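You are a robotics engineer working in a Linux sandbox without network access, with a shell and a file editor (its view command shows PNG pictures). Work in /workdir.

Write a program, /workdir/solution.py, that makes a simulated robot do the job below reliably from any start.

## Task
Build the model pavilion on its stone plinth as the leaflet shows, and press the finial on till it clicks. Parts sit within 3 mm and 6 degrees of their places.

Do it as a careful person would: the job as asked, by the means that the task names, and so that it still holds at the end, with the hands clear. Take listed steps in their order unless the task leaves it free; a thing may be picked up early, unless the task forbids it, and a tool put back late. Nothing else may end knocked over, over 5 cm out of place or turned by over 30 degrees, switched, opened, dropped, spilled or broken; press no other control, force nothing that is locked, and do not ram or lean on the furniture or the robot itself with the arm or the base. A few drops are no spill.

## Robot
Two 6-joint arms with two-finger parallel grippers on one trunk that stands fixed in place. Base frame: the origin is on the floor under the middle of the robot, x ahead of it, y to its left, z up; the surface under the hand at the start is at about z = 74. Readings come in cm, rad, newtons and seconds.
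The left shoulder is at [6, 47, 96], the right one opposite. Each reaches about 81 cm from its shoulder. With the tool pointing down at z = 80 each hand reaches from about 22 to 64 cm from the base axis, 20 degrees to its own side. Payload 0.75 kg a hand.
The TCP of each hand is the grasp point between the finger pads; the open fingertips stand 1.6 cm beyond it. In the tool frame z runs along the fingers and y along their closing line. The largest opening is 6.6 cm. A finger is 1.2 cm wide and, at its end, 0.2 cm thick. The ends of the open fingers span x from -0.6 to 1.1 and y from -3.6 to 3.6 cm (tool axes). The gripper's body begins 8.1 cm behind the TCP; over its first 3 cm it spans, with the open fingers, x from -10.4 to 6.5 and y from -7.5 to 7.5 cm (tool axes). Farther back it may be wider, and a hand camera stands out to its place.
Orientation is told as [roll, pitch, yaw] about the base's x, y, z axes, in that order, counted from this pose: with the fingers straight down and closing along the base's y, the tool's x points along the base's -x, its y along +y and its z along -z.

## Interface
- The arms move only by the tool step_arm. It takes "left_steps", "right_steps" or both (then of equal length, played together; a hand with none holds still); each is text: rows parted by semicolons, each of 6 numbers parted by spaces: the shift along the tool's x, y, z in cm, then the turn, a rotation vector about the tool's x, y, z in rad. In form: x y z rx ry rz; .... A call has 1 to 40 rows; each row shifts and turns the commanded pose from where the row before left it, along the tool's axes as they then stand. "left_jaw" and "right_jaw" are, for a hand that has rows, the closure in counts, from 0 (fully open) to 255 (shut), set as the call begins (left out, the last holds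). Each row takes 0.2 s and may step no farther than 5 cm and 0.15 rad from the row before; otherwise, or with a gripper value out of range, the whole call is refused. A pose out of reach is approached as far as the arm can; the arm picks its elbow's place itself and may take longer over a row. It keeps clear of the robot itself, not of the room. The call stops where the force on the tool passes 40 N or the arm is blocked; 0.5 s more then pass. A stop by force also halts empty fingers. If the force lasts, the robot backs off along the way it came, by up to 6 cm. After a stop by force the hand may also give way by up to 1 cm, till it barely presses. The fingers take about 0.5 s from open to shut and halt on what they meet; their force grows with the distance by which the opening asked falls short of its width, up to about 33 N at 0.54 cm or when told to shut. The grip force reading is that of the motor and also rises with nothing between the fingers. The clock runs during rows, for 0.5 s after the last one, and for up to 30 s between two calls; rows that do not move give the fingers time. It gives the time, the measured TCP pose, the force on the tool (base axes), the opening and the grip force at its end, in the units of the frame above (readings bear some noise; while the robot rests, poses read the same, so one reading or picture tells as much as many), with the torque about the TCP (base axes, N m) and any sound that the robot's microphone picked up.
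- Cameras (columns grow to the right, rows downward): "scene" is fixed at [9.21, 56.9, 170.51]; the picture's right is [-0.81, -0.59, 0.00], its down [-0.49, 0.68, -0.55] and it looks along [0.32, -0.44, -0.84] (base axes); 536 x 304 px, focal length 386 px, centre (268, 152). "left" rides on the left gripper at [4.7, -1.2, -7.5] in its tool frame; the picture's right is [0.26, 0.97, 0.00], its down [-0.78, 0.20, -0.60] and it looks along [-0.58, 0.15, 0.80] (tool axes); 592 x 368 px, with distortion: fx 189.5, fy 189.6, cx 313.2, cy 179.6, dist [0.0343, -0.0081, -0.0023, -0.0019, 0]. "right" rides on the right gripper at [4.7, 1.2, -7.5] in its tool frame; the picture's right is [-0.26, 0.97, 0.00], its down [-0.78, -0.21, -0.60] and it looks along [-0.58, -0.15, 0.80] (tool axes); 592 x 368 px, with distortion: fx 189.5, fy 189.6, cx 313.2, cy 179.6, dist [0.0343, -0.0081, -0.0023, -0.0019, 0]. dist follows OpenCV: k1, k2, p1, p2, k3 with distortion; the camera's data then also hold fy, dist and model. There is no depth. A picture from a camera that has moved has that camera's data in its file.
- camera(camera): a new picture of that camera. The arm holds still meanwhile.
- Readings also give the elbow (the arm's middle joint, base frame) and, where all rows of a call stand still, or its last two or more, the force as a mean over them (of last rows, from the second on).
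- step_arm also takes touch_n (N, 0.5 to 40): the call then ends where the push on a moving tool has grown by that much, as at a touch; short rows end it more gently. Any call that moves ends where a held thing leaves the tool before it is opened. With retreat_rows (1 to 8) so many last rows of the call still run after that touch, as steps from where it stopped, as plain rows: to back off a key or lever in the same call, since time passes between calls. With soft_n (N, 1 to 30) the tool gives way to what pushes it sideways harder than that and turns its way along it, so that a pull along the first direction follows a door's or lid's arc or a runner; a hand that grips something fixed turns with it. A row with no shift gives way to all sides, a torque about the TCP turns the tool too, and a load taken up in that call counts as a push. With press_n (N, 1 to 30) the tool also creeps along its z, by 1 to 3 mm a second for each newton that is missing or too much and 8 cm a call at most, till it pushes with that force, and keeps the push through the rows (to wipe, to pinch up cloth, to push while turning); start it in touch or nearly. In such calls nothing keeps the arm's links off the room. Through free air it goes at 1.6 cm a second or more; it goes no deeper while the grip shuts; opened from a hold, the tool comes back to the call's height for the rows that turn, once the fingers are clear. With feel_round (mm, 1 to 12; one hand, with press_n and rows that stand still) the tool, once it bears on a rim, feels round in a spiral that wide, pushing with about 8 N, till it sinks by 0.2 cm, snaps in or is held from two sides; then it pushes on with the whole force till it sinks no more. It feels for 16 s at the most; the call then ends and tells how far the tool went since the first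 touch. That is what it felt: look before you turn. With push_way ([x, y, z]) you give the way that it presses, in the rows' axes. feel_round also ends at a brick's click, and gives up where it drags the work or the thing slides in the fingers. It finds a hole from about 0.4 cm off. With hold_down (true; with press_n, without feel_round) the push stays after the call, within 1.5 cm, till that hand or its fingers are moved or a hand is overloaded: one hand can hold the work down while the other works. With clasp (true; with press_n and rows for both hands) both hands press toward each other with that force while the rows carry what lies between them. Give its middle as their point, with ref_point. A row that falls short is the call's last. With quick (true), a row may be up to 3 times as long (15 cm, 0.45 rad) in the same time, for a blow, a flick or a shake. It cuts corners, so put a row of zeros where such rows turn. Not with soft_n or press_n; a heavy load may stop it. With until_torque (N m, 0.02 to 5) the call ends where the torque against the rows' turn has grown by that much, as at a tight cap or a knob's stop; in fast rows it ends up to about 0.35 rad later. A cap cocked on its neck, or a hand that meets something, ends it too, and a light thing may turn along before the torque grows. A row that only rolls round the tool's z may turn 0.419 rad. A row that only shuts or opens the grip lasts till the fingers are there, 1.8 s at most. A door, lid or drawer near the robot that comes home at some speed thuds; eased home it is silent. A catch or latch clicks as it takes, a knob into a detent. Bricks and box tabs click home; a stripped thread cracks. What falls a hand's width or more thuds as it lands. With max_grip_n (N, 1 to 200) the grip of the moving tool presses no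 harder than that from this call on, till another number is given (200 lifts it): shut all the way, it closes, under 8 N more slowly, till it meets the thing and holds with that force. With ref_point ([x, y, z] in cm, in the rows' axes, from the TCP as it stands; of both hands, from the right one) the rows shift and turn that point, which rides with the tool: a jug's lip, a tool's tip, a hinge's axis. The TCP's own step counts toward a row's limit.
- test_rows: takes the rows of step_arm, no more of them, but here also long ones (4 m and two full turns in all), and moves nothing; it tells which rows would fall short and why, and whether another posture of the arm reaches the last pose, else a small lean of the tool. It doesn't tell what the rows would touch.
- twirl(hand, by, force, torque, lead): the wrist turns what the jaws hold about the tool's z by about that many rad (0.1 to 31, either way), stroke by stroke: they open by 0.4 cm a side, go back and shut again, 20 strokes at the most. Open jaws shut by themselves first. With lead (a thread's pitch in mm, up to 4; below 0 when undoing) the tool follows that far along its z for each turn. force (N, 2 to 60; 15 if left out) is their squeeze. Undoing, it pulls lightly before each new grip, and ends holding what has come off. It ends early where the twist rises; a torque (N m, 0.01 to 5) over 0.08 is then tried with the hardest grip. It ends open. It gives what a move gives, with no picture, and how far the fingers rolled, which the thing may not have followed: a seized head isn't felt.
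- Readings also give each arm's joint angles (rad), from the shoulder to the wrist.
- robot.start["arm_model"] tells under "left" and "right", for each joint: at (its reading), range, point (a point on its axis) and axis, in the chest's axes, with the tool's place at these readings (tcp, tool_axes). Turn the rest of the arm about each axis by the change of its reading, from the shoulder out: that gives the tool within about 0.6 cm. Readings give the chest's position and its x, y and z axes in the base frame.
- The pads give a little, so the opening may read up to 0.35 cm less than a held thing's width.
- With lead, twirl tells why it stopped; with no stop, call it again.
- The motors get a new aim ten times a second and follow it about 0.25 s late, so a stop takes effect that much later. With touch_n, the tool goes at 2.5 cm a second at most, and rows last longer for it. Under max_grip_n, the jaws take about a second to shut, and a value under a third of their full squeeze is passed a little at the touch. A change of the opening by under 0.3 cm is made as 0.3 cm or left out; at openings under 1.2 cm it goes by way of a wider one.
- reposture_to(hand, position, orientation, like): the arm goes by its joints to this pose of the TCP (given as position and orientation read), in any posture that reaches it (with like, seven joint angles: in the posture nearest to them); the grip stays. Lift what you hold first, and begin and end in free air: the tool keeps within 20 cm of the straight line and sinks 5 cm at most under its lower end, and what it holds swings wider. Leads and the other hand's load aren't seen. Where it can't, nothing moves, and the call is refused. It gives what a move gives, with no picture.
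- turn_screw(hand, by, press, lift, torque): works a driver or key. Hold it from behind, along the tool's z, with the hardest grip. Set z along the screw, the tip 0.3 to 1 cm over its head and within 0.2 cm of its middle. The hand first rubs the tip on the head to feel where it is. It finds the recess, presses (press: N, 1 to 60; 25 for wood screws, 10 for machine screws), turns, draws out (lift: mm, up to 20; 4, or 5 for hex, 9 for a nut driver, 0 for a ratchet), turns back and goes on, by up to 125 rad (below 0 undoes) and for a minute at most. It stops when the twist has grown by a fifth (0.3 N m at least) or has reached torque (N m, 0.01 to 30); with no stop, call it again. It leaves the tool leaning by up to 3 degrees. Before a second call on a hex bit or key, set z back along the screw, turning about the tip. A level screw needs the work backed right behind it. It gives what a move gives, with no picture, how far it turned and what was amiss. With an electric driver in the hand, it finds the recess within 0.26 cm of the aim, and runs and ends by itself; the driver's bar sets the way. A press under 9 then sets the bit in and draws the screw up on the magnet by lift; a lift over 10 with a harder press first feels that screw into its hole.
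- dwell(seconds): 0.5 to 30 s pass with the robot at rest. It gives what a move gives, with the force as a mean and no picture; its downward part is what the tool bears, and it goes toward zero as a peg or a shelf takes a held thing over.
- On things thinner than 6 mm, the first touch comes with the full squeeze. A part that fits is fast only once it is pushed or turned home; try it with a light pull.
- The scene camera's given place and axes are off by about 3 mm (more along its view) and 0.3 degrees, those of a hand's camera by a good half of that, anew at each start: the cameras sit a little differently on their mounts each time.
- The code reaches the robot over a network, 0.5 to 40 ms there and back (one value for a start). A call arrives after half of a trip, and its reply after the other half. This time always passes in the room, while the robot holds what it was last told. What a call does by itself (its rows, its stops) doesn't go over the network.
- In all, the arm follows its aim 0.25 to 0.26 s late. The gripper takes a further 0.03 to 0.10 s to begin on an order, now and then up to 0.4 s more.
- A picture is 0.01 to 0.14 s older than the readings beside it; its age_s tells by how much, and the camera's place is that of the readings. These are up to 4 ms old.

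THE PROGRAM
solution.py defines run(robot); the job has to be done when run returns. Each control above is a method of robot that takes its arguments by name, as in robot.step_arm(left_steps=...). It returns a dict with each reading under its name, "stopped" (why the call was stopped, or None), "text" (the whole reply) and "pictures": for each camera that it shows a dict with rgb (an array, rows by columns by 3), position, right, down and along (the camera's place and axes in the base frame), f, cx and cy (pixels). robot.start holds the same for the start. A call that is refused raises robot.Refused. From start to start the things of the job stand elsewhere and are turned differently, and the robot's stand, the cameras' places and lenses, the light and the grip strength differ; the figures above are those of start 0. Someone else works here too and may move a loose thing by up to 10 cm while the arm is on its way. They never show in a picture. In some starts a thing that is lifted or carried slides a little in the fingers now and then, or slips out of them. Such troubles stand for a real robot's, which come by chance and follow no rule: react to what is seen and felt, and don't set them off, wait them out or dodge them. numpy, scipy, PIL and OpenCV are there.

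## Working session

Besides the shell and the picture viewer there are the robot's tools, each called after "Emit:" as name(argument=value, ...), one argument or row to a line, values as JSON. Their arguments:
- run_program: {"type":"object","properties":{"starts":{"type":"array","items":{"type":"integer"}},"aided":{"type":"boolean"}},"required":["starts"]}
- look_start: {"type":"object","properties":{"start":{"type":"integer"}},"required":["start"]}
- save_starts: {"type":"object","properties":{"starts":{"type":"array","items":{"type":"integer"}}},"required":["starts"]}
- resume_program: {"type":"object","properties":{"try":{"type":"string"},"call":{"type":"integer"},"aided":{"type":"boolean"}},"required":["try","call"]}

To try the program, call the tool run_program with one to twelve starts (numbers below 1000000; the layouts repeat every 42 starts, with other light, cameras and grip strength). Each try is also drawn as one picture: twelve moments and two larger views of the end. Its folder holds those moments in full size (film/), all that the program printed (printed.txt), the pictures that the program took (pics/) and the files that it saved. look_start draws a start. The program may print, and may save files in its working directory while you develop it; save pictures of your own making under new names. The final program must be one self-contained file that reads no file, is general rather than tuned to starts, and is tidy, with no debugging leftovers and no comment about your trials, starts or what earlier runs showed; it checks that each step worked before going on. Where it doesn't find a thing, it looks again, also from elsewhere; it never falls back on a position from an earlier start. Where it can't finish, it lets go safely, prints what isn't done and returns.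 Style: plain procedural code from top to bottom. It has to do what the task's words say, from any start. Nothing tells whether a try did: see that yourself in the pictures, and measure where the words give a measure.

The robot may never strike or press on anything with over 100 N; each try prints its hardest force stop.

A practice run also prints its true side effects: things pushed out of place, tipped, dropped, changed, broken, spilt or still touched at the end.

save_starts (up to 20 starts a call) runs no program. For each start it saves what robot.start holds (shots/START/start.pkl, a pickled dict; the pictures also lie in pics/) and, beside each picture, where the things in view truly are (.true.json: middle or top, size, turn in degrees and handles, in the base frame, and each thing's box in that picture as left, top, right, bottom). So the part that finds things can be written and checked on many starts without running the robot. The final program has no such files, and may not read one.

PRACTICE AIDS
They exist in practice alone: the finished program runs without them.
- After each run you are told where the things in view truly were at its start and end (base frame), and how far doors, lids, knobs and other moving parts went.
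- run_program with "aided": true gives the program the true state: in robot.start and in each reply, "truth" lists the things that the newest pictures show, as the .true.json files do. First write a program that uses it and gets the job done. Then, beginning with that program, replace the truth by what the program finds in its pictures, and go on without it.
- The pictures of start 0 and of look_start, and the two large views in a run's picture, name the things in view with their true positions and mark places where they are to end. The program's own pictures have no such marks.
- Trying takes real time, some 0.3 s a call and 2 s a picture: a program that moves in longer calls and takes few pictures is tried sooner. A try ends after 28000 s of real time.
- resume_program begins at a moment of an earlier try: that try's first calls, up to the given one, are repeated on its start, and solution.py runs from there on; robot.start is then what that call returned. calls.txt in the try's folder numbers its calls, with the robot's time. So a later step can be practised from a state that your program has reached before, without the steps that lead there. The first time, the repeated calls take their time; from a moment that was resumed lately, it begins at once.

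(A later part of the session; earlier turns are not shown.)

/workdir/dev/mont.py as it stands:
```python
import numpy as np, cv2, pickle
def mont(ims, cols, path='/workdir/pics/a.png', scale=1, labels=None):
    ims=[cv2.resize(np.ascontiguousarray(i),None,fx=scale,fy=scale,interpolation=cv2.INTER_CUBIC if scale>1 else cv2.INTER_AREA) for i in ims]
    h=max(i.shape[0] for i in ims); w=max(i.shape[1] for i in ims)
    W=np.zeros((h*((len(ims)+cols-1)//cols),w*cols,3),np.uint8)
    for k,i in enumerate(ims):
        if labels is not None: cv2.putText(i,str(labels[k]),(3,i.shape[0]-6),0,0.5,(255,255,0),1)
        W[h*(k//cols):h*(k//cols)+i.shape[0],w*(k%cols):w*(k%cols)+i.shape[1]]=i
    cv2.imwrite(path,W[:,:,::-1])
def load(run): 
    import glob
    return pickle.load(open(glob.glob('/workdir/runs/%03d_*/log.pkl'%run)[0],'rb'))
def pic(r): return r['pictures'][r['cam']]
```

```bash
cd /workdir/dev; cat tail.py lab.py sim.py res.py; ls
```

```text
# ================= development harness
import pickle as _pk, time as _time, traceback as _tb, copy as _copy, zlib as _zl, base64 as _b64
_F=[0,450]; _LOG=[]; _W=[None]; _N=[0]
def _strip(o,memo=None):
    memo={} if memo is None else memo
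    if id(o) in memo: return memo[id(o)]
    if isinstance(o,dict):
        d=memo[id(o)]={}
        for k,v in o.items():
            if k not in ('shape','robot','light','maps','blind'): d[k]=_strip(v,memo)
        return d
    if isinstance(o,(list,tuple)): return type(o)(_strip(v,memo) for v in o)
    return _copy.deepcopy(o)
def _dress(o,seen=None):
    seen=set() if seen is None else seen
    if id(o) in seen: return o
    if isinstance(o,dict):
        seen.add(id(o))
        for v in list(o.values()): _dress(v,seen)
        if 'kind' in o and 'pose' in o: o['shape']=SHAPES[o['kind']]
    elif isinstance(o,(list,tuple)):
        for v in o: _dress(v,seen)
    return o
def note(*a):
    _LOG.append({'op':'note','n':_N[0],'text':' '.join(np.array2string(np.asarray(x),precision=3,suppress_small=True,max_line_width=200) if isinstance(x,(np.ndarray,float,np.floating)) else str(x) for x in a)})
class _Spy:
    def __init__(s,r): s.r=r; s.start=r.start; s.Refused=r.Refused
    def __getattr__(s,name):
        def f(**kw):
            if _N[0]-_F[0]>_F[1]: raise RuntimeError('slot takes too long')
            _N[0]+=1; e={'op':name,'kw':kw,'n':_N[0],'cpu':_time.process_time()}; _LOG.append(e)
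            r=getattr(s.r,name)(**kw); e['reply']=q=dict(r); name=='camera' or q.pop('truth',0)
            if r.get('pictures'): q['pictures']={k:dict(p,rgb=cv2.imencode('.png',p['rgb'])[1]) for k,p in r['pictures'].items()}
            w=_W[0]
            if w:
                if name=='camera': e['world']=_strip(w)
                e['cmd']={h:a['command'].copy() for h,a in w['arms'].items()}
            return r
        return f
_mk=make_world
def make_world(robot):
    _W[0]=_mk(robot); return _W[0]
def _brief(x):
    if isinstance(x,dict) and 'cost' in x: return 'plan(%.2f %s %s)'%(x['cost'],_brief(x.get('arm')),_brief(x.get('part')))
    if isinstance(x,dict): return x.get('kind') and '%s@%s'%(x['kind'],x['pose'][:3,3].round(1) if 'pose' in x else '') or x.get('hand') or ('' if 'arms' in x else '{}')
    if isinstance(x,tuple): return '('+' '.join(_brief(v) for v in x)+')'
    if isinstance(x,(float,np.floating)): return '%.2f'%x
    if isinstance(x,np.ndarray): return str(x.round(2)) if x.size<7 else '.'
    if isinstance(x,list): return str(np.round(x,2)) if x and isinstance(x[0],float) else '[%d]'%len(x)
    return str(x)
def _trace(name,snap=False):
    f=globals().get(name)
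    if f is None: return
    def g(*a,**k):
        if name=='fill': _F[0]=_N[0]
        if snap and _W[0]: _LOG.append({'op':'snap','name':name,'n':_N[0],'state':_strip((_W[0],a[1:]))})
        n=_N[0]; t=_time.process_time(); r=f(*a,**k); note('%s[%d]'%(name,n),*[b for b in map(_brief,a) if len(b)>1 and name!='measure'],'->',_brief(r),'%.1fs'%(_time.process_time()-t)); return r
    globals()[name]=g
_measure=measure
def measure(world,arms,groups,*a):
    r=_measure(world,arms,groups,*a); _LOG.append({'op':'fit','n':_N[0],'world':_strip(world),'part':([i for i,t in enumerate(world['things']) if t is groups[0][0][0]]+[0])[0]}); return r
def _resume(robot,blob):
    w,a=_dress(_pk.loads(_zl.decompress(_b64.b64decode(blob)))); w['robot']=robot; _W[0]=w; return w,a
_run=globals().get('run')
def run(robot):
    t=_time.time()
    try: (globals().get('trial') or _run)(_Spy(robot))
    except Exception as x: print(repr(x),_tb.extract_tb(x.__traceback__)[-1][1:3]); note(" < ".join("%s:%d"%(f.name,f.lineno) for f in _tb.extract_tb(x.__traceback__)[::-1]),repr(x))
    if _W[0]: _LOG.append({'op':'snap','name':'end','n':_N[0],'state':_strip((_W[0],()))})
    print('calls',_N[0],'pictures',sum(e['op']=='camera' for e in _LOG),'cpu %.0f real %.0f'%(_time.process_time(),_time.time()-t))
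    b=_pk.dumps(_LOG)
    for k in range(0,len(b),30000000): open('log.part%02d'%(k//30000000),'wb').write(b[k:k+30000000])
import os; os.environ["OPENBLAS_NUM_THREADS"]=os.environ["OMP_NUM_THREADS"]="1"
import sys,glob,pickle,time,os
sys.path.insert(0,'/workdir/dev')
from mont import *
for f in sorted(glob.glob('/workdir/src/[0-9]*.py')): exec(compile(open(f).read(),f,'exec'))
np.set_printoptions(linewidth=200,suppress=True,precision=3)
def read_joints(r,h):
    T=shift(np.array(r[h+'_position'])-SHOULDER[h]); T[:3,:3]=Rotation.from_euler('xyz',r[h+'_orientation']).as_matrix()@np.diag([-1.,1,-1])
    return backward(T)
X14=pickle.load(open('/workdir/dev/X14.pkl','rb'))
def oldview(r):
    h=r['cam']; p=pic(r); arm={'hand':h,'errors':X14[h],'joints':read_joints(r['read'],h),'lens':lens(p),'drift':np.eye(4)}
    v=make_view(p,tool_pose(arm)@camera_mount(h,X14[h]),finger_mask(arm,r['read'][h+'_width'])); v['rgb']=p['rgb']; v['arm']=arm; v['blockers']=[]
    return v
def overlay(v,things,scene=None,size=(440,330),match=True,zoom=None,at=None):
    scene=scene or things
    rgb=(255*(v['light']/65535)**(1/2.2)).astype(np.uint8)
    P,ok=project(v,carry(things[0]['pose'],things[0]['shape']['points']) if at is None else at)
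    P=np.clip(P,0,v['size']); lo,hi=P.min(0)-8,P.max(0)+8; c=(lo+hi)/2; k=zoom or min(7,(np.array(size)/(hi-lo)).min())
    o=np.array(size)/2-k*c
    im=cv2.warpAffine(rgb,np.c_[k*np.eye(2),o],size,flags=cv2.INTER_CUBIC)
    for t in things:
        e=outline(v,t,scene); off,s=match_edges(v,e,3)
        for p,b,r,d,g in zip(e['pixels'],e['border'],e['rim'],off,s):
            col=((0,255,255) if b or r else (60,60,255)) if g and abs(d)<1 else ((255,0,255) if b or r else (160,160,160))
            cv2.circle(im,tuple((16*(k*p+o)).astype(int)),16,col,-1,cv2.LINE_AA,4)
    return im
def ray(v,uv):
    K=np.array([[v['focal'][0],0,v['centre'][0]],[0,v['focal'][1],v['centre'][1]],[0,0,1]])
    n=cv2.undistortPoints(np.array(uv,float).reshape(-1,1,2),K,v['distortion']).ravel()
    return unit(v['pose'][:3,:3]@np.r_[n,1])
def tri(obs):
    A=0;b=0
    for v,uv in obs:
        d=ray(v,uv); M=np.eye(3)-np.outer(d,d); A=A+M; b=b+M@v['pose'][:3,3]
    return np.linalg.solve(A,b)
def fit_shape(views,build,par,poses,extra=(),slack=(.3,.3,.02,.002,.002,.05),its=6,sd=0.3,vs=(.04,.04,.04,.002,.002,.002)):
    """joint fit of shape parameters, poses and views"""
    names=list(par); x=np.array([par[n] for n in names],float); x0=x.copy()
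    things=[{'shape':build(**par),'pose':p} for p in poses]; scene=things+list(extra)
    fit(views,[([t],np.diag(slack)) for t in things],scene,(10,6,4),vs)
    n=len(x); N=n+6*len(things)+6*len(views); tot=np.zeros(N)
    from scipy.spatial import cKDTree
    for it in range(its):
        span=[6,4,3,3,2,2,2,2,2,2][it]; sh=build(**dict(zip(names,x)))
        for t in things: t['shape']=sh
        D=[]
        key=lambda E:np.c_[E[:,:3],E[:,6:9]+E[:,9:12]]
        for k in range(n):
            E2=build(**dict(zip(names,x+1e-3*np.eye(n)[k])))['edges']; d,i=cKDTree(key(E2)).query(key(sh['edges']))
            D.append(np.where((d<0.02)[:,None],(E2[i,:3]-sh['edges'][:,:3])/1e-3,0))
        D=np.array(D); Js=[];ms=[]
        for vi,v in enumerate(views):
            for ti,t in enumerate(things):
                e=outline(v,t,scene); off,s=match_edges(v,e,span); P=e['points'][s]
                pull=np.stack([((project(v,P+0.001*a)[0]-e['pixels'][s])*e['normals'][s]).sum(1)/0.001 for a in np.eye(3)],1)
                J=np.zeros((len(P),N)); J[:,:n]=np.einsum('kij,ij->ik',D[:,e['index'][s]]@t['pose'][:3,:3].T,pull)*sd
                J[:,n+6*ti:n+6*ti+6]=np.c_[pull,np.cross(P-t['pose'][:3,3],pull)]*slack
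                o=n+6*len(things)+6*vi; J[:,o:o+6]=-np.c_[pull,np.cross(P-v['pose'][:3,3],pull)]*vs
                Js.append(J);ms.append(off[s])
        sp=.15+.15*span; J=np.vstack(Js)/sp; m=np.concatenate(ms)/sp; st=np.zeros(N)
        for soft in (6,3,2,2):
            w=1/(1+((m-J@st)/soft)**2); H=(J.T*w)@J+np.eye(N); st=np.linalg.solve(H,(J.T*w)@m-tot)
        tot+=st; x=x+st[:n]*sd
        for ti,t in enumerate(things): t['pose']=nudged(t['pose'],st[n+6*ti:n+6*ti+6]*slack)
        for vi,v in enumerate(views): o=n+6*len(things)+6*vi; v['pose']=nudged(v['pose'],st[o:o+6]*vs)
    er=np.sqrt(np.diag(np.linalg.inv(H)))[:n]*sd
    print(', '.join('%s=%.3f(%.3f)'%a for a in zip(names,x,er)),'med px %.2f'%(np.median(abs(m-J@st))*sp),'agree',[round(float(agreement(views,t,scene)),2) for t in things],things[0]['pose'][:3,3])
    return things
def place_at(x,y,z,yaw): return shift([x,y,z])@spin(Z,np.radians(yaw))

def dress(o,seen=None):
    seen=set() if seen is None else seen
    if id(o) in seen: return o
    if isinstance(o,dict):
        seen.add(id(o))
        for v in list(o.values()): dress(v,seen)
        if 'kind' in o and 'pose' in o: o['shape']=SHAPES[o['kind']]
    elif isinstance(o,(list,tuple)):
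        for v in o: dress(v,seen)
    return o
def log(run,start='*'):
    return __import__('lg').load(run,start)
def rgb_of(e): return cv2.imdecode(e['reply']['pictures'][e['kw']['camera']]['rgb'],1)
def view_of(e,world=None):
    w=dress(e['world']); h=e['kw']['camera']; p=dict(e['reply']['pictures'][h],rgb=rgb_of(e))
    if world:
        for k in HANDS: w['arms'][k]['errors']=world['arms'][k]['errors']
    class R:
        def camera(s,camera): return {'pictures':{h:p}}
    v=look(dict(w,robot=R()),w['arms'][h]); v['rgb']=p['rgb']; v['n']=e['n']; return v
def shots(L): return [e for e in L if e['op']=='camera']
def notes(L,a=0,b=1e9):
    for e in L:
        if e['op']=='note' and a<=e['n']<=b: print(e['n'],e['text'])
def note(*a): print(*a)
def resurvey(L,G):
    """runs survey again on logged pictures"""
    S=shots(L); w=dress(pickle.loads(pickle.dumps(S[0]['world']))); w['things']=[]
    S=[e for e in S if len(e['world']['things'])<3][:20]
    V=[view_of(e,w) for e in S]; first=[v for v,e in zip(V,S) if not e['world']['things']]
    keep={k:G[k] for k in ('overview','views_around','park')}
    G['overview']=lambda *a:list(first); G['park']=lambda *a:None
    G['views_around']=lambda w,arm,*a:[v for v in V[len(first):] if v['hand']==arm['hand']]
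    ok=survey(w,0); G.update(keep)
    return ok,w,V
G=globals()
def eul(T): return Rotation.from_matrix(T[:3,:3]).as_euler('xyz',True)
def surveyed(st):
    w,V=dress(pickle.load(open('/workdir/dev/sv%d.pkl'%st,'rb')))
    for v in V:
        n=colours_in(v)
        v.update(light=n['light'],maps=n['maps'],blind=v['blind'])
    return w,V
SV=[14,3,11,31,38,35,22]
def layout(st): 
    w=dress(pickle.load(open('/workdir/dev/layouts.pkl','rb'))[st])
    for a in w['arms'].values(): a['joints']=DRAWN_IN.copy()
    w['front']=min(carry(t['pose'],t['shape']['points'])[:,0].min() for t in w['things'])
    return w
if os.path.exists('/workdir/pics/a.png'): os.remove('/workdir/pics/a.png')

MM=np.array([10,10,10,1000,1000,1000])
def upgrade(w):
    rack=[t for t in w['things'] if t['kind']=='rack']
    for t in w['things']:
        if 'site' in t: continue
        if 'place' in t: t['site']='plinth'
        elif t['kind']=='rack': t.update(site='rack',place=UPRIGHT)
        elif rack and not among(t,[a['held'] for a in w['arms'].values()]):
            for k,p in IN_RACK:
                if k==t['kind'] and length((rack[0]['pose']@p-t['pose'])[:3,3])<1: t.update(site='rack',place=p)
    return w
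def replayed(L,n,count=2):
    """the world before the measurement whose first picture is call n, with a robot that gives its pictures"""
    S=[e for e in shots(L) if e['n']>=n][:count]; w=fixed_places(upgrade(dress(pickle.loads(pickle.dumps(S[-1]["world"])))))
    P={e['kw']['camera']:dict(e['reply']['pictures'][e['kw']['camera']],rgb=rgb_of(e)) for e in S}
    class R:
        def camera(s,camera): return {'pictures':P}
    w['robot']=R(); return w,[w['arms'][e['kw']['camera']] for e in S]
def fixed_places(w):
    for t in w['things']:
        if t.get('site')=='plinth' and t['kind'] in ('large roof','lantern','small roof'):
            t['place']=t['place'].copy(); t['place'][2,3]={'large roof':11.9,'lantern':16.3,'small roof':19.4}[t['kind']]
    return w
def spied(f,*a):
    V=[]; _l=G['look']
    def look(w,a):
        v=_l(w,a); V.append(v); return v
    G['look']=look
    try: r=f(*a)
    finally: G['look']=_l
    return r,V
def truths(e,word): return [t for t in e['reply'].get('truth',[]) if word in str(t.get('name') or t.get('thing'))]
exec(open('/workdir/dev/lab.py').read())
class Sim:
    Refused=ValueError
    def __init__(s,seed):
        s.g=np.random.default_rng(seed); s.lag=np.array([5.5,13,10,2.5,2.5,6.5])*1e-3*s.g.uniform(.7,1.4,6); s.q=DRAWN_IN.copy(); s.c=forward(s.q); s.n=np.zeros(6); s.l=s.c.copy()
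        p={'f':1,'cx':1,'cy':1,'rgb':np.zeros((3,3,3))}; s.start=s.r()|{'pictures':{'left':p,'right':p}}
    def r(s):
        T=nudged(forward(s.q),s.g.normal(size=6)*np.repeat([.007,.001],3)); o={'stopped':None,'text':''}
        for h in HANDS: o|={h+'_position':T[:3,3]+SHOULDER[h],h+'_orientation':Rotation.from_matrix(T[:3,:3]*[-1,1,-1]).as_euler('xyz'),h+'_width':3,h+'_joint angles':list(np.insert((s.q/.00153).round(),2,0))}
        return o
    def reposture_to(s,**k): return s.r()
    def step_arm(s,left_steps,**k):
        for r in left_steps.split(';'):
            s.c=s.c@nudged(np.eye(4),np.array(r.split(),float)); d=difference(s.c,s.l)
            if length(d[:3])>.05 or length(d[3:])>.0087:
                s.n[:3]=s.g.normal(0,.05,3); s.l=s.c.copy()
                if length(d[3:])>.003: s.n[3:]=s.g.normal(0,.003,3)
            a=backward(nudged(s.l,s.n))-usual_sag(s.q)*1.3; s.q=np.clip(s.q,a-s.lag,a+s.lag)
        return s.r()
park=lambda *a:None; surroundings=lambda *a:[]
def report(R):
    for r in R.reshape(-1,4,7,R.shape[-1]).transpose(1,0,2,3):
        r=r.reshape(-1,r.shape[-1]); print('calls %.1f'%r[:,0].mean(),'rms',np.sqrt((r[:,1:7]**2).mean(0))*MM,'p50/90',np.percentile(length(r[:,1:3])*10,[50,90]))
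np.set_printoptions(precision=2)
if len(sys.argv)>1:
    for f in sorted(glob.glob('/workdir/runs/%s_*/R.npy'%sys.argv[1])): R=np.load(f); report(R); print(R[-1,-6:]*1000)
else:
    exec(open('e8.py').read()); report(np.array([trial(Sim(k)) for k in range(6)]))
"""res.py run start n: builds a solution that goes on from the fill that began at call n"""
import sys,pickle,zlib,base64,os
run,st,n=map(int,sys.argv[1:4]); L=__import__('lg').load(run,st)
e=[e for e in L if e['op']=='snap' and e['name'] in('fill','end') and e['n']==n][0]
open('/workdir/dev/x3.py','w').write('''
def trial(robot):
    world,_=_resume(robot,%r)
    print(build(world)); withdraw(world)
'''%base64.b64encode(zlib.compress(pickle.dumps(e['state']))))
os.system('/workdir/dev/build.sh dev/x1.py dev/x3.py')
R.npy
X14.pkl
a.txt
att.py
b1.pkl
b1.py
b2.py
b3.py
b4.py
b5.py
b6.py
b7.pkl
b7.py
b8.py
b9.py
base0.py
build.sh
cal0.py
cal1.py
cal2.py
cal7.pkl
cl.py
col.py
e.py
e1.py
e2.py
e3.py
e4.py
e5.py
e6.py
e7.py
e8.py
ed.py
exp_common.py
feas.py
fing.py
ft.py
i.sh
insp.py
lab.py
lay11.pkl
lay14.pkl
lay22.pkl
lay3.pkl
lay31.pkl
lay35.pkl
lay38.pkl
layouts.pkl
lg.py
low.py
lw.py
m1.py
m2.py
meas0.py
mk.py
mont.py
mv.py
n.py
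pg.py
plinths.pkl
plot.py
pr.py
reg.py
res.py
rp.py
rt.py
s.py
sg.py
show.py
showf.py
sim.py
sk.py
stats1.py
sv0.pkl
sv100.pkl
sv11.pkl
sv12.pkl
sv14.pkl
sv15.pkl
sv16.pkl
sv2.pkl
sv22.pkl
sv3.pkl
sv31.pkl
sv35.pkl
sv38.pkl
sv4.pkl
sv6.pkl
sv8.pkl
sv9.pkl
t.py
t2.py
tail.py
top.py
turn.py
ub.py
wd.py
wv.py
x1.py
x2.py
x3.py
z.py
```

```bash
cd /workdir/dev; cat turn.py feas.py insp.py sk.py pg.py; cat /tmp/feas_031.txt | head -50
```

```text
exec(open('/workdir/dev/lab.py').read())
for st in map(int,sys.argv[1:]):
    w=layout(st); p=w['plinth']; p['place']=UPRIGHT; upgrade(w); P=p['pose']; o=[]
    for d in (-25,-15,0,15,25):
        p['pose']=P@spin(Z,np.radians(d)); th=[ROOM]+[t for t in w['things'] if t['kind'] not in('railing','column','beam')]; c=[]
        for slot in sum(STEPS[:7],[]):
            k=slot['kind']; goal=p['pose']@slot['place']; g=grasps_of(k); g=g[np.abs(g[:,2,1])<0.5]
            if k not in('table','column'): c.append(min(hold_costs(w['arms'][h],k,goal@symmetries(k)[:,None],g,th).min() for h in HANDS))
            th.append(make_thing(k,goal))
        c=np.minimum(c,9.9); o.append('%.1f %.1f %.1f'%(c[:3].max(),c[3:7].max(),c[7:].max()))
    print('%2d'%st,P[:2,3].round(),' | '.join(o),flush=True)
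exec(open('/workdir/dev/lab.py').read())
for st in map(int,sys.argv[1:]):
    w=layout(st); w['plinth']['place']=UPRIGHT; upgrade(w); o=[]; t=time.time()
    for slot in open_slots(w):
        kind=slot['kind']; goal=goal_of(w,slot)
        p=plan_for(w,[x for x in w['things'] if x['kind']==kind and x.get('site')!='plinth'],goal,0)
        o.append('%s%s%.1f'%('s'*('squared' in p),p['arm']['hand'][0],p['cost'])); p['part'].update(pose=goal,place=slot['place'],site='plinth')
    print('%2d'%st,' '.join('%5s'%x for x in o),'%.0fs'%(time.time()-t),flush=True)
"""insp.py run starts: per slot, the summed agreement of each seated part"""
exec(open('/workdir/dev/lab.py').read())
for st in sys.argv[2:]:
    L=log(int(sys.argv[1]),st); acc={}; cams=[]; n0=0
    def flush():
        if acc: print(st,n0,' '.join('%s%.2f/%d'%(k[0][:2],g/max(c,1),c) for k,(g,c) in acc.items()),flush=True)
        acc.clear()
    fits=[]
    for e in L+[{'op':'snap','name':'fill','n':0}]:
        if e['op']=='camera': cams=cams[-1:]+[e]
        if e['op']=='fit' and cams[0]['n']==e['n']-1: fits.append((e,cams))
        if e['op']=='snap' and e['name']=='fill':
            for f,cs in fits[-3:]:
                w=dress(f['world']); V=[view_of(dict(c,world=w)) for c in cs]
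                for t in on_site(w,'plinth')[1:]:
                    k=(t['kind'],*t['place'][:2,3].round()); acc[k]=acc.get(k,0)+np.array(tally(V,[t],w['things']))
            flush(); fits=[]; n0=e['n']
"""sk.py run start a b: replays find_in on the pictures between calls a and b, shows look-alikes"""
exec(open('/workdir/dev/lab.py').read())
def case(run,st,a,b):
    L=log(run,st); S=[e for e in shots(L) if a<e['n']<=b]; V=[view_of(e) for e in S]; w=dress(S[-1]['world'])
    return w,V,w['lost'][-1]
if __name__=='__main__':
    w,V,lost=case(*map(int,sys.argv[1:5])); t=time.time()
    th,share=find_in(V,lost,w['things'],18); print(th['pose'][:3,3],th['pose'][:3,2],share,time.time()-t)
    for al in look_alikes(th['kind'],th['pose']):
        x,s,m=fitted(V,th['kind'],al,w['things'],TUMBLED); print(middle_of(x),x['pose'][:3,2],round(s,2),round(m,2))
    mont([overlay(v,[th],w['things']+[th],(300,260)) for v in V]+[overlay(v,[],w['things']+[th],(300,260),at=carry(th['pose'],th['shape']['points'])) for v in V],min(6,len(V)))
exec(open('/workdir/dev/lab.py').read())
def snap(run,st,n,name='fill'):
    return dress([e for e in log(run,st) if e['op']=='snap' and e['name']==name and e['n']==n][0]['state'])
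if __name__=='__main__':
    w,(slot,)=snap(*map(int,sys.argv[1:4])); kind=slot['kind']; goal=goal_of(w,slot); g=grasps_of(kind)
    parts=[x for x in w['things'] if x['kind']==kind and x.get('site')!='plinth']; th=[ROOM]+without(w['things'],*parts[:len(parts)==1])
    print(goal[:3,3],np.degrees(yaw_of(goal)),[(p['pose'][:3,3],np.degrees(yaw_of(p['pose']))) for p in parts]); print('tilts',np.degrees(np.arccos(-g[:,2,2])).round())
    for h in HANDS:
        a=w['arms'][h]; print(h,'place',place_costs(a,kind,goal,g,th).round(1)); print('pick',hold_costs(a,kind,parts[0]['pose'],symmetries(kind)[:,None]@g,th).round(1))
    p=plan_for(w,parts,goal,0); print(p['stops'][:,:3,3],p['stop costs'],p['onward'],p['cost'])
 0  l0.8  l1.2  l0.2  l0.6  l0.3  l0.4  l0.3  l0.4  l0.4  l0.6  l1.3  l0.8  r0.2  r0.4  r0.2  r0.4 3s
 1  l0.2  l0.6  l0.2  l2.2  l0.4  l1.5  l0.3  l0.8  l1.1  r3.7  l0.7 sl2.0  r0.2  r0.2  r0.2  r1.2 7s
 2  r0.3  l0.2  l5.7  l2.1  l0.4  l0.3  l2.4  l0.7  l3.3  l3.2  l0.7 sl2.2  r0.5  r0.3  r0.2  r0.5 5s
 3  l0.2  l2.2  l0.4  l0.4  l0.9  l0.4  l0.5  l0.5  l2.2  l0.4  l0.6  l0.4  r0.3  r0.3  r0.8  r0.4 3s
 4  l0.2  l2.2  l0.6  l0.9  l1.0  l0.4  l0.4  l0.3  l1.0  l0.6  l2.5  l1.7  r0.4  r0.2  r0.4  r0.4 3s
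 5  l0.7  l0.2  l0.2  l0.9  l0.4  l0.3  l0.7  l0.8  l0.7  l0.4  l0.3  l0.4  r0.3  r0.2  r0.4  r0.4 3s
 6  l0.2  l0.4  l0.3  l0.8  l0.4  l0.4  l0.4  l0.6  l0.7  l0.7  l0.3  l0.3  r0.3  r0.6  r0.2  r0.4 3s
 7  r0.2  r0.7  l2.0  l2.4  l0.6  r1.2  l0.3  l2.2  l2.6 sl4.0  l2.3  l2.2  r0.2  r0.4  r0.2  r0.4 4s
 8  l0.2  l0.2  l0.2  l2.2  l0.3  l0.3  l0.5  l0.4  l0.4  r0.9  l0.6  l0.6  r0.2  r0.2  r0.2  r0.4 3s
 9  l0.5  linf  r0.8  l0.3  r1.1  l0.5  l0.4  l0.3  l5.9  l1.4  l2.5  l0.9  r0.9  r2.1  r0.6  r0.5 4s
10  r1.7  l4.7  l2.2  l2.1  l2.6  l2.5  l0.5  l2.1  r3.0 sl3.6  l2.5  l1.9  r0.2  r0.2  r0.2  r0.4 4s
11  l2.2  r1.9  r0.2  l2.6  r0.4  r0.5  r0.8  r1.1  l2.8  l1.8  l2.3  l2.3  r0.2  r0.3  r0.2  r0.4 4s
12  l0.2  l1.9  l1.4  l1.3  l0.9  l0.4  l0.4  l0.4  l1.7  l0.4  l1.2  l0.4  r0.5  l0.4  r0.7  r0.4 3s
13  l0.8  l2.3  l4.5  l1.9  l3.1  l0.7  l0.5  l0.3  l3.3  l1.1  l2.6 sl1.4  r1.3  l0.2  r0.6  r0.4 4s
14  l0.3  l0.3  l0.4  l1.3  l0.6  l0.4  l1.9  l0.4  l2.0  l1.2  l0.6  l1.1  r0.2  r0.8  r0.4  r0.4 3s
15  r0.3  r0.2  r0.7  l2.1  l0.4  r0.9  l0.4  l1.2  r0.6  l2.2  l1.1  l0.9  r0.2  r0.4  r0.4  r0.6 3s
16  r0.6  l4.8  l2.4  l1.8  l1.1  l2.2  l0.4  l2.2  l2.2  l2.2  l5.1  l1.2  r0.2  r0.3  r0.4  r0.4 4s
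17  l1.5  l2.4  l2.8  l2.0  l0.5  l2.4  l0.3  l2.1  l2.4  l2.4  l2.3  l2.9  r0.2  r0.2  r0.2  r0.4 3s
18  l0.2  l2.2  l0.6  l1.4  l1.2  l0.3  l0.4  l0.4  l2.7 sl2.0  l1.8  l1.4 sr0.2  l0.2  r2.2  l0.8 5s
19  l2.7  r5.2  r1.2  r1.1  r1.2  r0.5  r0.8  r1.2  l2.7  l1.9  l9.3  l3.1  r0.2  r0.2  r0.3  r1.3 3s
20  l1.1  l0.5  l0.4  l2.2  l0.6  l0.4  l2.4  l0.9  l2.5  l1.6  l1.3 sl2.7  r0.3  r0.2  r0.2  r0.4 3s
21  l2.6  l4.5  r0.5  l2.2  l0.9  r0.8  l0.5  l2.6  l2.4  l2.1 l10.5  l2.1  r0.2  r0.2  r0.3  r0.4 3s
22  r0.2  l2.6  l2.0  l2.1  l1.3  l0.3  l2.6  l0.5  l0.9  l1.7  l2.4  l1.8  r0.2  r0.2  r0.3  r0.4 3s
23  r0.2  l1.6  l2.2  l2.1  l0.4  r2.0  l0.4  l2.1  l2.3  l2.0  l1.4 sl2.1  r0.2  r0.4  r0.3  r0.4 4s
24  l0.2  l0.8  l2.6  l1.7  l0.3  l1.9  l0.3  l1.1  l1.2  l2.5  l1.3 sl2.4  r0.2 sl2.2  r0.2  r0.5 4s
25  l0.2  l0.2  l1.0  l2.1  l0.4  l0.3  l1.0  l0.4  l1.7 sr5.3  l0.5 sl2.4  r0.2  r0.2  r0.2  r0.5 4s
26  r0.7  l0.8  l6.3  l2.2  l1.2  l0.4  l2.5  l0.8  l1.1 sl3.9  l8.3 sl2.2  r1.5  r0.4  r0.5  r1.3 5s
27  l0.2  l0.8  r1.1  l2.1  l0.3  l0.7  l0.4  l1.0  l0.6  l0.7  l1.2 sl2.2  r0.2  r0.2  r0.2  r0.4 4s
28  l0.2  l2.3  l0.6  l0.2  l0.4  l0.4  l0.3  l0.4  l0.5  l0.4  l2.4  l0.4  r0.3  r0.3  r0.2  r0.5 3s
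29  l0.3  l2.0  l0.3  l2.1  l0.4  l1.8  l0.3  l0.6  l2.1 sl1.7  l0.7  l2.4  r0.2  r0.9  r0.5  r0.4 4s
30  l0.2  l0.2  l1.0  l2.1  l0.4  l0.3  l1.0  l0.4  l1.3  l2.1  l0.4  l2.1  r0.2  r0.2  r0.6  r0.5 3s
31  l0.9  l3.0  l1.2  l3.3  l3.7  l2.1  l0.4  l0.4  l2.0  l1.4  l3.1 sl1.7  r0.6  r0.5  r0.4  r0.4 3s
32  l0.3  l0.2  l0.2  l2.2  l0.3  l0.4  l1.6  l0.5  l1.4  l1.7  l0.6  l3.0  r0.2  r0.6  r0.2  r0.4 3s
33  l0.2  l0.3  l0.7  l2.6  l0.4  l1.2  l0.3  l0.8  l1.2  r2.2  l1.0  l1.9  r0.2  r0.2  r0.2  r0.4 3s
34  r0.5  r0.9  l0.3  l2.3  l0.5  l0.4  l2.5  l0.9  l2.4  l1.3  l1.8  l2.8  r0.2  r0.2  r0.3  r0.4 3s
35  l1.3  l2.9  r0.8  l2.3  l0.5  r1.3  l0.3  l2.1  l2.6  l2.2  l2.4  l1.8  r0.2  r0.2  r0.4  r0.4 3s
36  r0.2  r0.2  r0.2  r0.8  r0.4  l0.4  r0.4  r0.5  l2.4  l1.8  l2.1  l1.6  r0.2  r0.2  r0.6  r0.5 4s
37  l0.2  l0.2  l0.2  l2.0  l0.4  l0.3  l0.5  l0.5  l0.7  l0.4  l0.3  l1.0  r0.2 sl0.8  r0.6  r0.4 4s
38  l0.4  l0.3  l0.4  l2.1  l0.4  l0.4  l2.5  l0.7  l1.9  l0.7  l0.6  l2.4  r0.2  r2.1  r0.4  r0.4 3s
39  l0.9  l0.2  l1.1  l2.2  l0.4  l0.3  l2.1  l0.6  l1.9  l1.0  l0.7  l1.8  r0.2  r0.5  r0.6  r0.4 3s
```

```bash
cd /workdir/dev; (python3 turn.py $(seq 0 19) > /tmp/t1.txt &  python3 turn.py $(seq 20 39) > /tmp/t2.txt; wait); cat /tmp/t1.txt /tmp/t2.txt; python3 s.py 31 | cut -c1-220
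```

```text
 0 [37.  1.] 0.0 0.0 0.0 | 0.0 0.0 0.0 | 0.0 0.0 0.0 | 0.0 0.0 0.0 | 0.0 0.0 0.0
 1 [46. -2.] 0.0 0.0 0.0 | 0.0 0.0 0.0 | 0.0 0.0 0.0 | 0.0 0.0 0.0 | 0.0 0.0 0.0
 2 [51. -0.] 0.1 0.1 0.0 | 0.0 0.0 0.0 | 0.8 0.0 0.0 | 0.0 0.0 0.0 | 0.1 0.1 0.0
 3 [48.  4.] 0.0 0.1 0.0 | 0.0 0.0 0.0 | 0.0 0.0 0.0 | 0.0 0.0 0.0 | 0.0 0.0 0.0
 4 [50.  3.] 0.2 0.0 0.0 | 0.2 0.0 0.0 | 0.0 0.1 0.0 | 0.1 0.1 0.0 | 0.1 0.4 0.0
 5 [40.  7.] 0.0 0.0 0.0 | 0.0 0.0 0.0 | 0.0 0.0 0.0 | 0.0 0.0 0.0 | 0.0 0.0 0.0
 6 [34.  5.] 0.0 0.0 0.0 | 0.0 0.0 0.0 | 0.0 0.0 0.0 | 0.0 0.0 0.0 | 0.0 0.0 0.0
 7 [46. -9.] 0.0 0.0 0.0 | 0.0 0.0 0.0 | 0.0 0.0 0.0 | 0.3 0.1 0.0 | 0.3 0.0 0.0
 8 [33. -4.] 0.0 0.0 0.0 | 0.0 0.0 0.0 | 0.0 0.0 0.0 | 0.0 0.0 0.0 | 0.0 0.0 0.0
 9 [53.  1.] 0.1 0.1 0.1 | 0.2 0.2 0.0 | 9.9 0.4 0.0 | 0.2 0.1 0.0 | 0.1 0.2 0.0
10 [54. -9.] 0.3 0.9 0.0 | 0.3 0.6 0.0 | 0.6 0.1 0.0 | 9.9 0.1 0.0 | 1.1 0.1 0.0
11 [ 52. -13.] 1.1 0.4 0.0 | 0.9 0.3 0.0 | 0.2 0.0 0.0 | 0.0 0.0 0.0 | 0.3 0.2 0.0
12 [49.  4.] 0.1 0.0 0.0 | 0.1 0.0 0.0 | 0.2 0.0 0.0 | 0.0 0.0 0.0 | 0.0 0.1 0.0
13 [55.  2.] 0.7 0.4 0.0 | 9.9 0.6 0.0 | 0.4 0.0 0.0 | 0.2 0.3 0.1 | 0.2 0.3 0.1
14 [38. -8.] 0.0 0.0 0.0 | 0.0 0.0 0.0 | 0.0 0.0 0.0 | 0.0 0.0 0.0 | 0.0 0.0 0.0
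15 [ 33. -11.] 0.0 0.0 0.0 | 0.0 0.0 0.0 | 0.0 0.0 0.0 | 0.0 0.0 0.0 | 0.0 0.0 0.0
16 [52. -6.] 0.1 0.0 0.0 | 0.0 0.0 0.0 | 0.7 0.9 0.0 | 1.7 9.9 0.0 | 1.1 0.6 0.0
17 [49. -6.] 0.0 0.0 0.0 | 0.3 0.1 0.0 | 0.2 0.4 0.0 | 0.1 0.4 0.0 | 0.1 0.5 0.0
18 [55.  8.] 0.1 0.1 0.0 | 0.1 0.5 0.0 | 0.6 0.3 0.0 | 1.1 0.9 0.0 | 1.2 0.7 0.0
19 [ 58. -12.] 1.5 0.3 0.0 | 9.9 0.1 0.0 | 1.2 9.9 0.0 | 9.9 9.9 0.0 | 9.9 9.9 0.0
20 [47. -7.] 0.2 0.2 0.0 | 0.0 0.0 0.0 | 0.1 0.0 0.0 | 0.0 0.0 0.0 | 0.0 0.0 0.0
21 [ 52. -11.] 0.4 0.2 0.0 | 1.9 1.3 0.0 | 1.0 9.9 0.0 | 0.7 1.0 0.0 | 0.5 0.6 0.0
22 [43. -9.] 0.0 0.0 0.0 | 0.0 0.0 0.0 | 0.0 0.0 0.0 | 0.0 0.0 0.0 | 0.0 0.0 0.0
23 [46. -6.] 0.0 0.0 0.0 | 0.0 0.0 0.0 | 0.5 0.1 0.0 | 0.4 0.3 0.0 | 0.2 0.2 0.0
24 [41. -7.] 0.0 0.0 0.0 | 0.0 0.0 0.0 | 0.0 0.0 0.0 | 0.0 0.0 0.0 | 0.0 0.0 0.0
25 [41. -3.] 0.0 0.0 0.0 | 0.0 0.0 0.0 | 0.0 0.0 0.0 | 0.0 0.0 0.0 | 0.0 0.0 0.0
26 [55. -2.] 0.2 0.2 0.1 | 0.1 0.3 0.0 | 1.2 9.9 0.0 | 9.9 9.9 0.0 | 1.7 9.9 0.0
27 [33. -9.] 0.0 0.0 0.0 | 0.0 0.0 0.0 | 0.0 0.0 0.0 | 0.0 0.0 0.0 | 0.0 0.0 0.0
28 [45.  4.] 0.0 0.0 0.0 | 0.0 0.0 0.0 | 0.0 0.0 0.0 | 0.0 0.1 0.0 | 0.0 0.0 0.0
29 [48. -2.] 0.0 0.0 0.0 | 0.0 0.0 0.0 | 0.1 0.0 0.0 | 0.0 0.0 0.0 | 0.0 0.0 0.0
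30 [38. -4.] 0.0 0.0 0.0 | 0.0 0.0 0.0 | 0.0 0.0 0.0 | 0.0 0.0 0.0 | 0.0 0.0 0.0
31 [54.  0.] 0.2 0.1 0.0 | 0.6 0.3 0.1 | 0.4 0.3 0.1 | 0.4 0.4 0.1 | 0.5 0.2 0.1
32 [36. -7.] 0.0 0.0 0.0 | 0.0 0.0 0.0 | 0.0 0.0 0.0 | 0.0 0.0 0.0 | 0.0 0.0 0.0
33 [41. -4.] 0.0 0.0 0.0 | 0.0 0.0 0.0 | 0.0 0.0 0.0 | 0.0 0.0 0.0 | 0.0 0.0 0.0
34 [46. -7.] 0.1 0.1 0.0 | 0.0 0.0 0.0 | 0.0 0.0 0.0 | 0.0 0.0 0.0 | 0.0 0.0 0.0
35 [50. -6.] 0.0 0.0 0.0 | 0.0 0.1 0.0 | 0.4 0.0 0.0 | 0.2 0.0 0.0 | 0.2 0.0 0.0
36 [ 32. -17.] 0.0 0.0 0.0 | 0.0 0.0 0.0 | 0.0 0.0 0.0 | 0.0 0.0 0.0 | 0.0 0.0 0.0
37 [32. -4.] 0.0 0.0 0.0 | 0.0 0.0 0.0 | 0.0 0.0 0.0 | 0.0 0.0 0.0 | 0.0 0.0 0.0
38 [47. -1.] 0.0 0.0 0.0 | 0.0 0.0 0.0 | 0.0 0.0 0.0 | 0.0 0.0 0.0 | 0.0 0.1 0.0
39 [43. -5.] 0.0 0.0 0.0 | 0.0 0.0 0.0 | 0.0 0.0 0.0 | 0.0 0.0 0.0 | 0.0 0.0 0.0
1| ta67:pv^v. ra135:pwv^w^wv^wv^wv^v^v^v^^wv^^^wv^w^wv^v^v. ra517:pw^wv^v^v^wv^wv^^wv. ra691:phwv. co788:pv^v. co856:pv^v^v^v. co990:pv^v. co1046:pv. be1104:pv. be1150:pv. be1195:pwv. be1258:Pphdpw^w^w^wv. la1417:pv. la1
4| ta67:pv^v. ra124:phwv. ra190:pwv^v^v^^w^w^wv^wv^^w^^w^wv^v^v^v. ra537:pwv^w^v^v^wv. co646:pv^v^v^v^vI.v. co859:pv. co908:pv. co950:pv^v. be1033:pv. be1073:pv. be1113:phwv^v^v^v^v^v^v^w^wvL.kpwv. be1417:pwv^wv^wv^wv. l
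10| ta67:pv. ra126:phwv. ra207:phwv^v^v^v^^wv^w^wv^v. ra473:phwv^wv^^^w^v. co599:phv. co675:phv. co738:pv. co789:phv. pv^v^v^v^vI.v^v^vI.I.I.I.dApv^^v^v^v^I.I.v^v^vL.
15| ta67:pv. ra108:pwv. ra160:pw^wv. ra215:phwv. co287:pv. co325:pv. co376:pv. co420:pv. be476:pv. be520:phv. be577:pwv^v. be663:pwv. la730:pv. la770:p!<thud>k FAIL 
18| ta67:LPkpv. ra129:pwv. ra186:pwv. ra236:pwv^v^wv^v^v^v^^wv^v. co405:pv^v^v. co501:pv^v. co572:pv. co630:pv^v. be716:pv. be759:pv. be807:pwvL.kpwv^wv. be989:pwv^wv. la1090:pdApdApdApdApdApdApdApdApdApdApdApdA FAIL 
19| ta67:pdpv. ra127:pwv. ra189:pwv^w^wv^v^^v^v^^^wv. ra367:pwv^^v^v^^wv. co495:pv^v^v^v^vI.v^v^^v. co710:pv. co757:pv^v. co817:pv^v^v. be916:phv. be977:phv. be1035:pHhwvL.k FAIL 
20| ta67:!kpv. ra142:pwv. ra190:pwv. ra247:phwv. co322:pv. co376:pv. co429:phv. co494:pv. be555:phv. be611:pv^v^v^v^v^I.v. be764:pw^v^wv^v. pdphw^wvL.kpw^w^w^w^w^w^w^w^^w^w^w^w^w^w^
21| ta67:pdpv. ra132:pw^w^w^wv. ra232:pwv. ra291:phwv. co360:pv^v^v^v. co472:pv. co521:pv. co579:phv^v^v^v^v. be741:phv. be796:phv. phhw^wv^wv^w^wv^w^wv^wv^w^w^w^wv^v^v^v^wv^I.w^wv^v
```

```bash
cd /workdir/dev; python3 pg.py 31 18 1090 | cut -c1-200
```

```text
[55.155  8.399 85.898] 93.60745122108831 [(array([ 55.342, -14.595,  74.   ]), np.float64(-99.76855582428564))]
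tilts [75. 67. 60. 52. 45. 38. 30. 22. 15.  7.  0.  7. 15. 23. 30. 38. 45. 52. 60. 68. 75.]
left place [[1.1 1.1 1.  1.  1.  1.1 1.5 2.5 inf inf inf inf inf inf inf inf inf inf inf inf inf]
 [1.1 1.1 1.  1.  0.9 0.9 1.1 1.9 inf inf inf inf inf inf inf inf inf inf inf inf inf]
 [inf inf inf inf inf inf inf inf inf inf inf inf inf inf 1.2 0.6 0.3 0.4 0.6 0.8 1.1]
 [inf inf inf inf inf inf inf inf inf inf inf inf inf 1.9 0.8 0.4 0.3 0.4 0.6 0.8 1.1]]
pick [[inf inf inf inf inf inf inf inf inf inf inf inf inf inf inf inf inf inf inf inf inf]
 [inf inf inf inf inf inf inf inf inf inf inf inf inf inf inf inf inf inf inf inf inf]
 [inf inf inf inf inf inf inf inf inf inf inf inf inf inf inf inf inf inf inf inf inf]
 [inf inf inf inf inf inf inf inf inf inf inf inf inf inf inf inf inf inf inf inf inf]]
right place [[inf inf inf inf inf inf inf inf inf inf inf inf inf inf inf inf inf inf inf inf inf]
 [inf inf inf inf inf inf inf inf inf inf inf inf inf inf inf inf inf inf inf inf inf]
 [inf inf inf inf inf inf inf inf inf inf inf inf inf inf inf inf inf inf inf inf inf]
 [inf inf inf inf inf inf inf inf inf inf inf inf inf inf inf inf inf inf inf inf inf]]
pick [[inf inf 0.6 0.2 0.2 0.2 0.1 0.1 0.1 0.3 0.9 inf inf inf inf inf inf inf inf inf inf]
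 [inf inf inf inf inf inf inf inf inf inf inf 0.3 0.1 0.  0.  0.  0.  0.  0.  0.  0.1]
 [inf inf inf inf inf inf inf inf inf inf inf 0.4 0.1 0.  0.  0.  0.  0.  0.  0.  0.2]
 [inf inf 0.6 0.2 0.2 0.2 0.1 0.1 0.1 0.3 0.9 inf inf inf inf inf inf inf inf inf inf]]
[[ 50. -16.  74.]
 [ 50. -16.  74.]
 [ 50. -16.  74.]
 [ 58.  32.  74.]
 [ 58.  32.  74.]
 [ 58.  32.  74.]
 [ 56. -22.  74.]
 [ 56. -22.  74.]
 [ 56. -22.  74.]] [  inf   inf   inf 2.254 2.254 2.277   inf   inf   inf] {'left': array([1.117, 1.079, 1.027, 0.962, 0.884, 0.888, 1.137, 1.898, 2.332, 2.294, 2.264, 2.254, 2.254, 1.914, 0.832, 0.39
```

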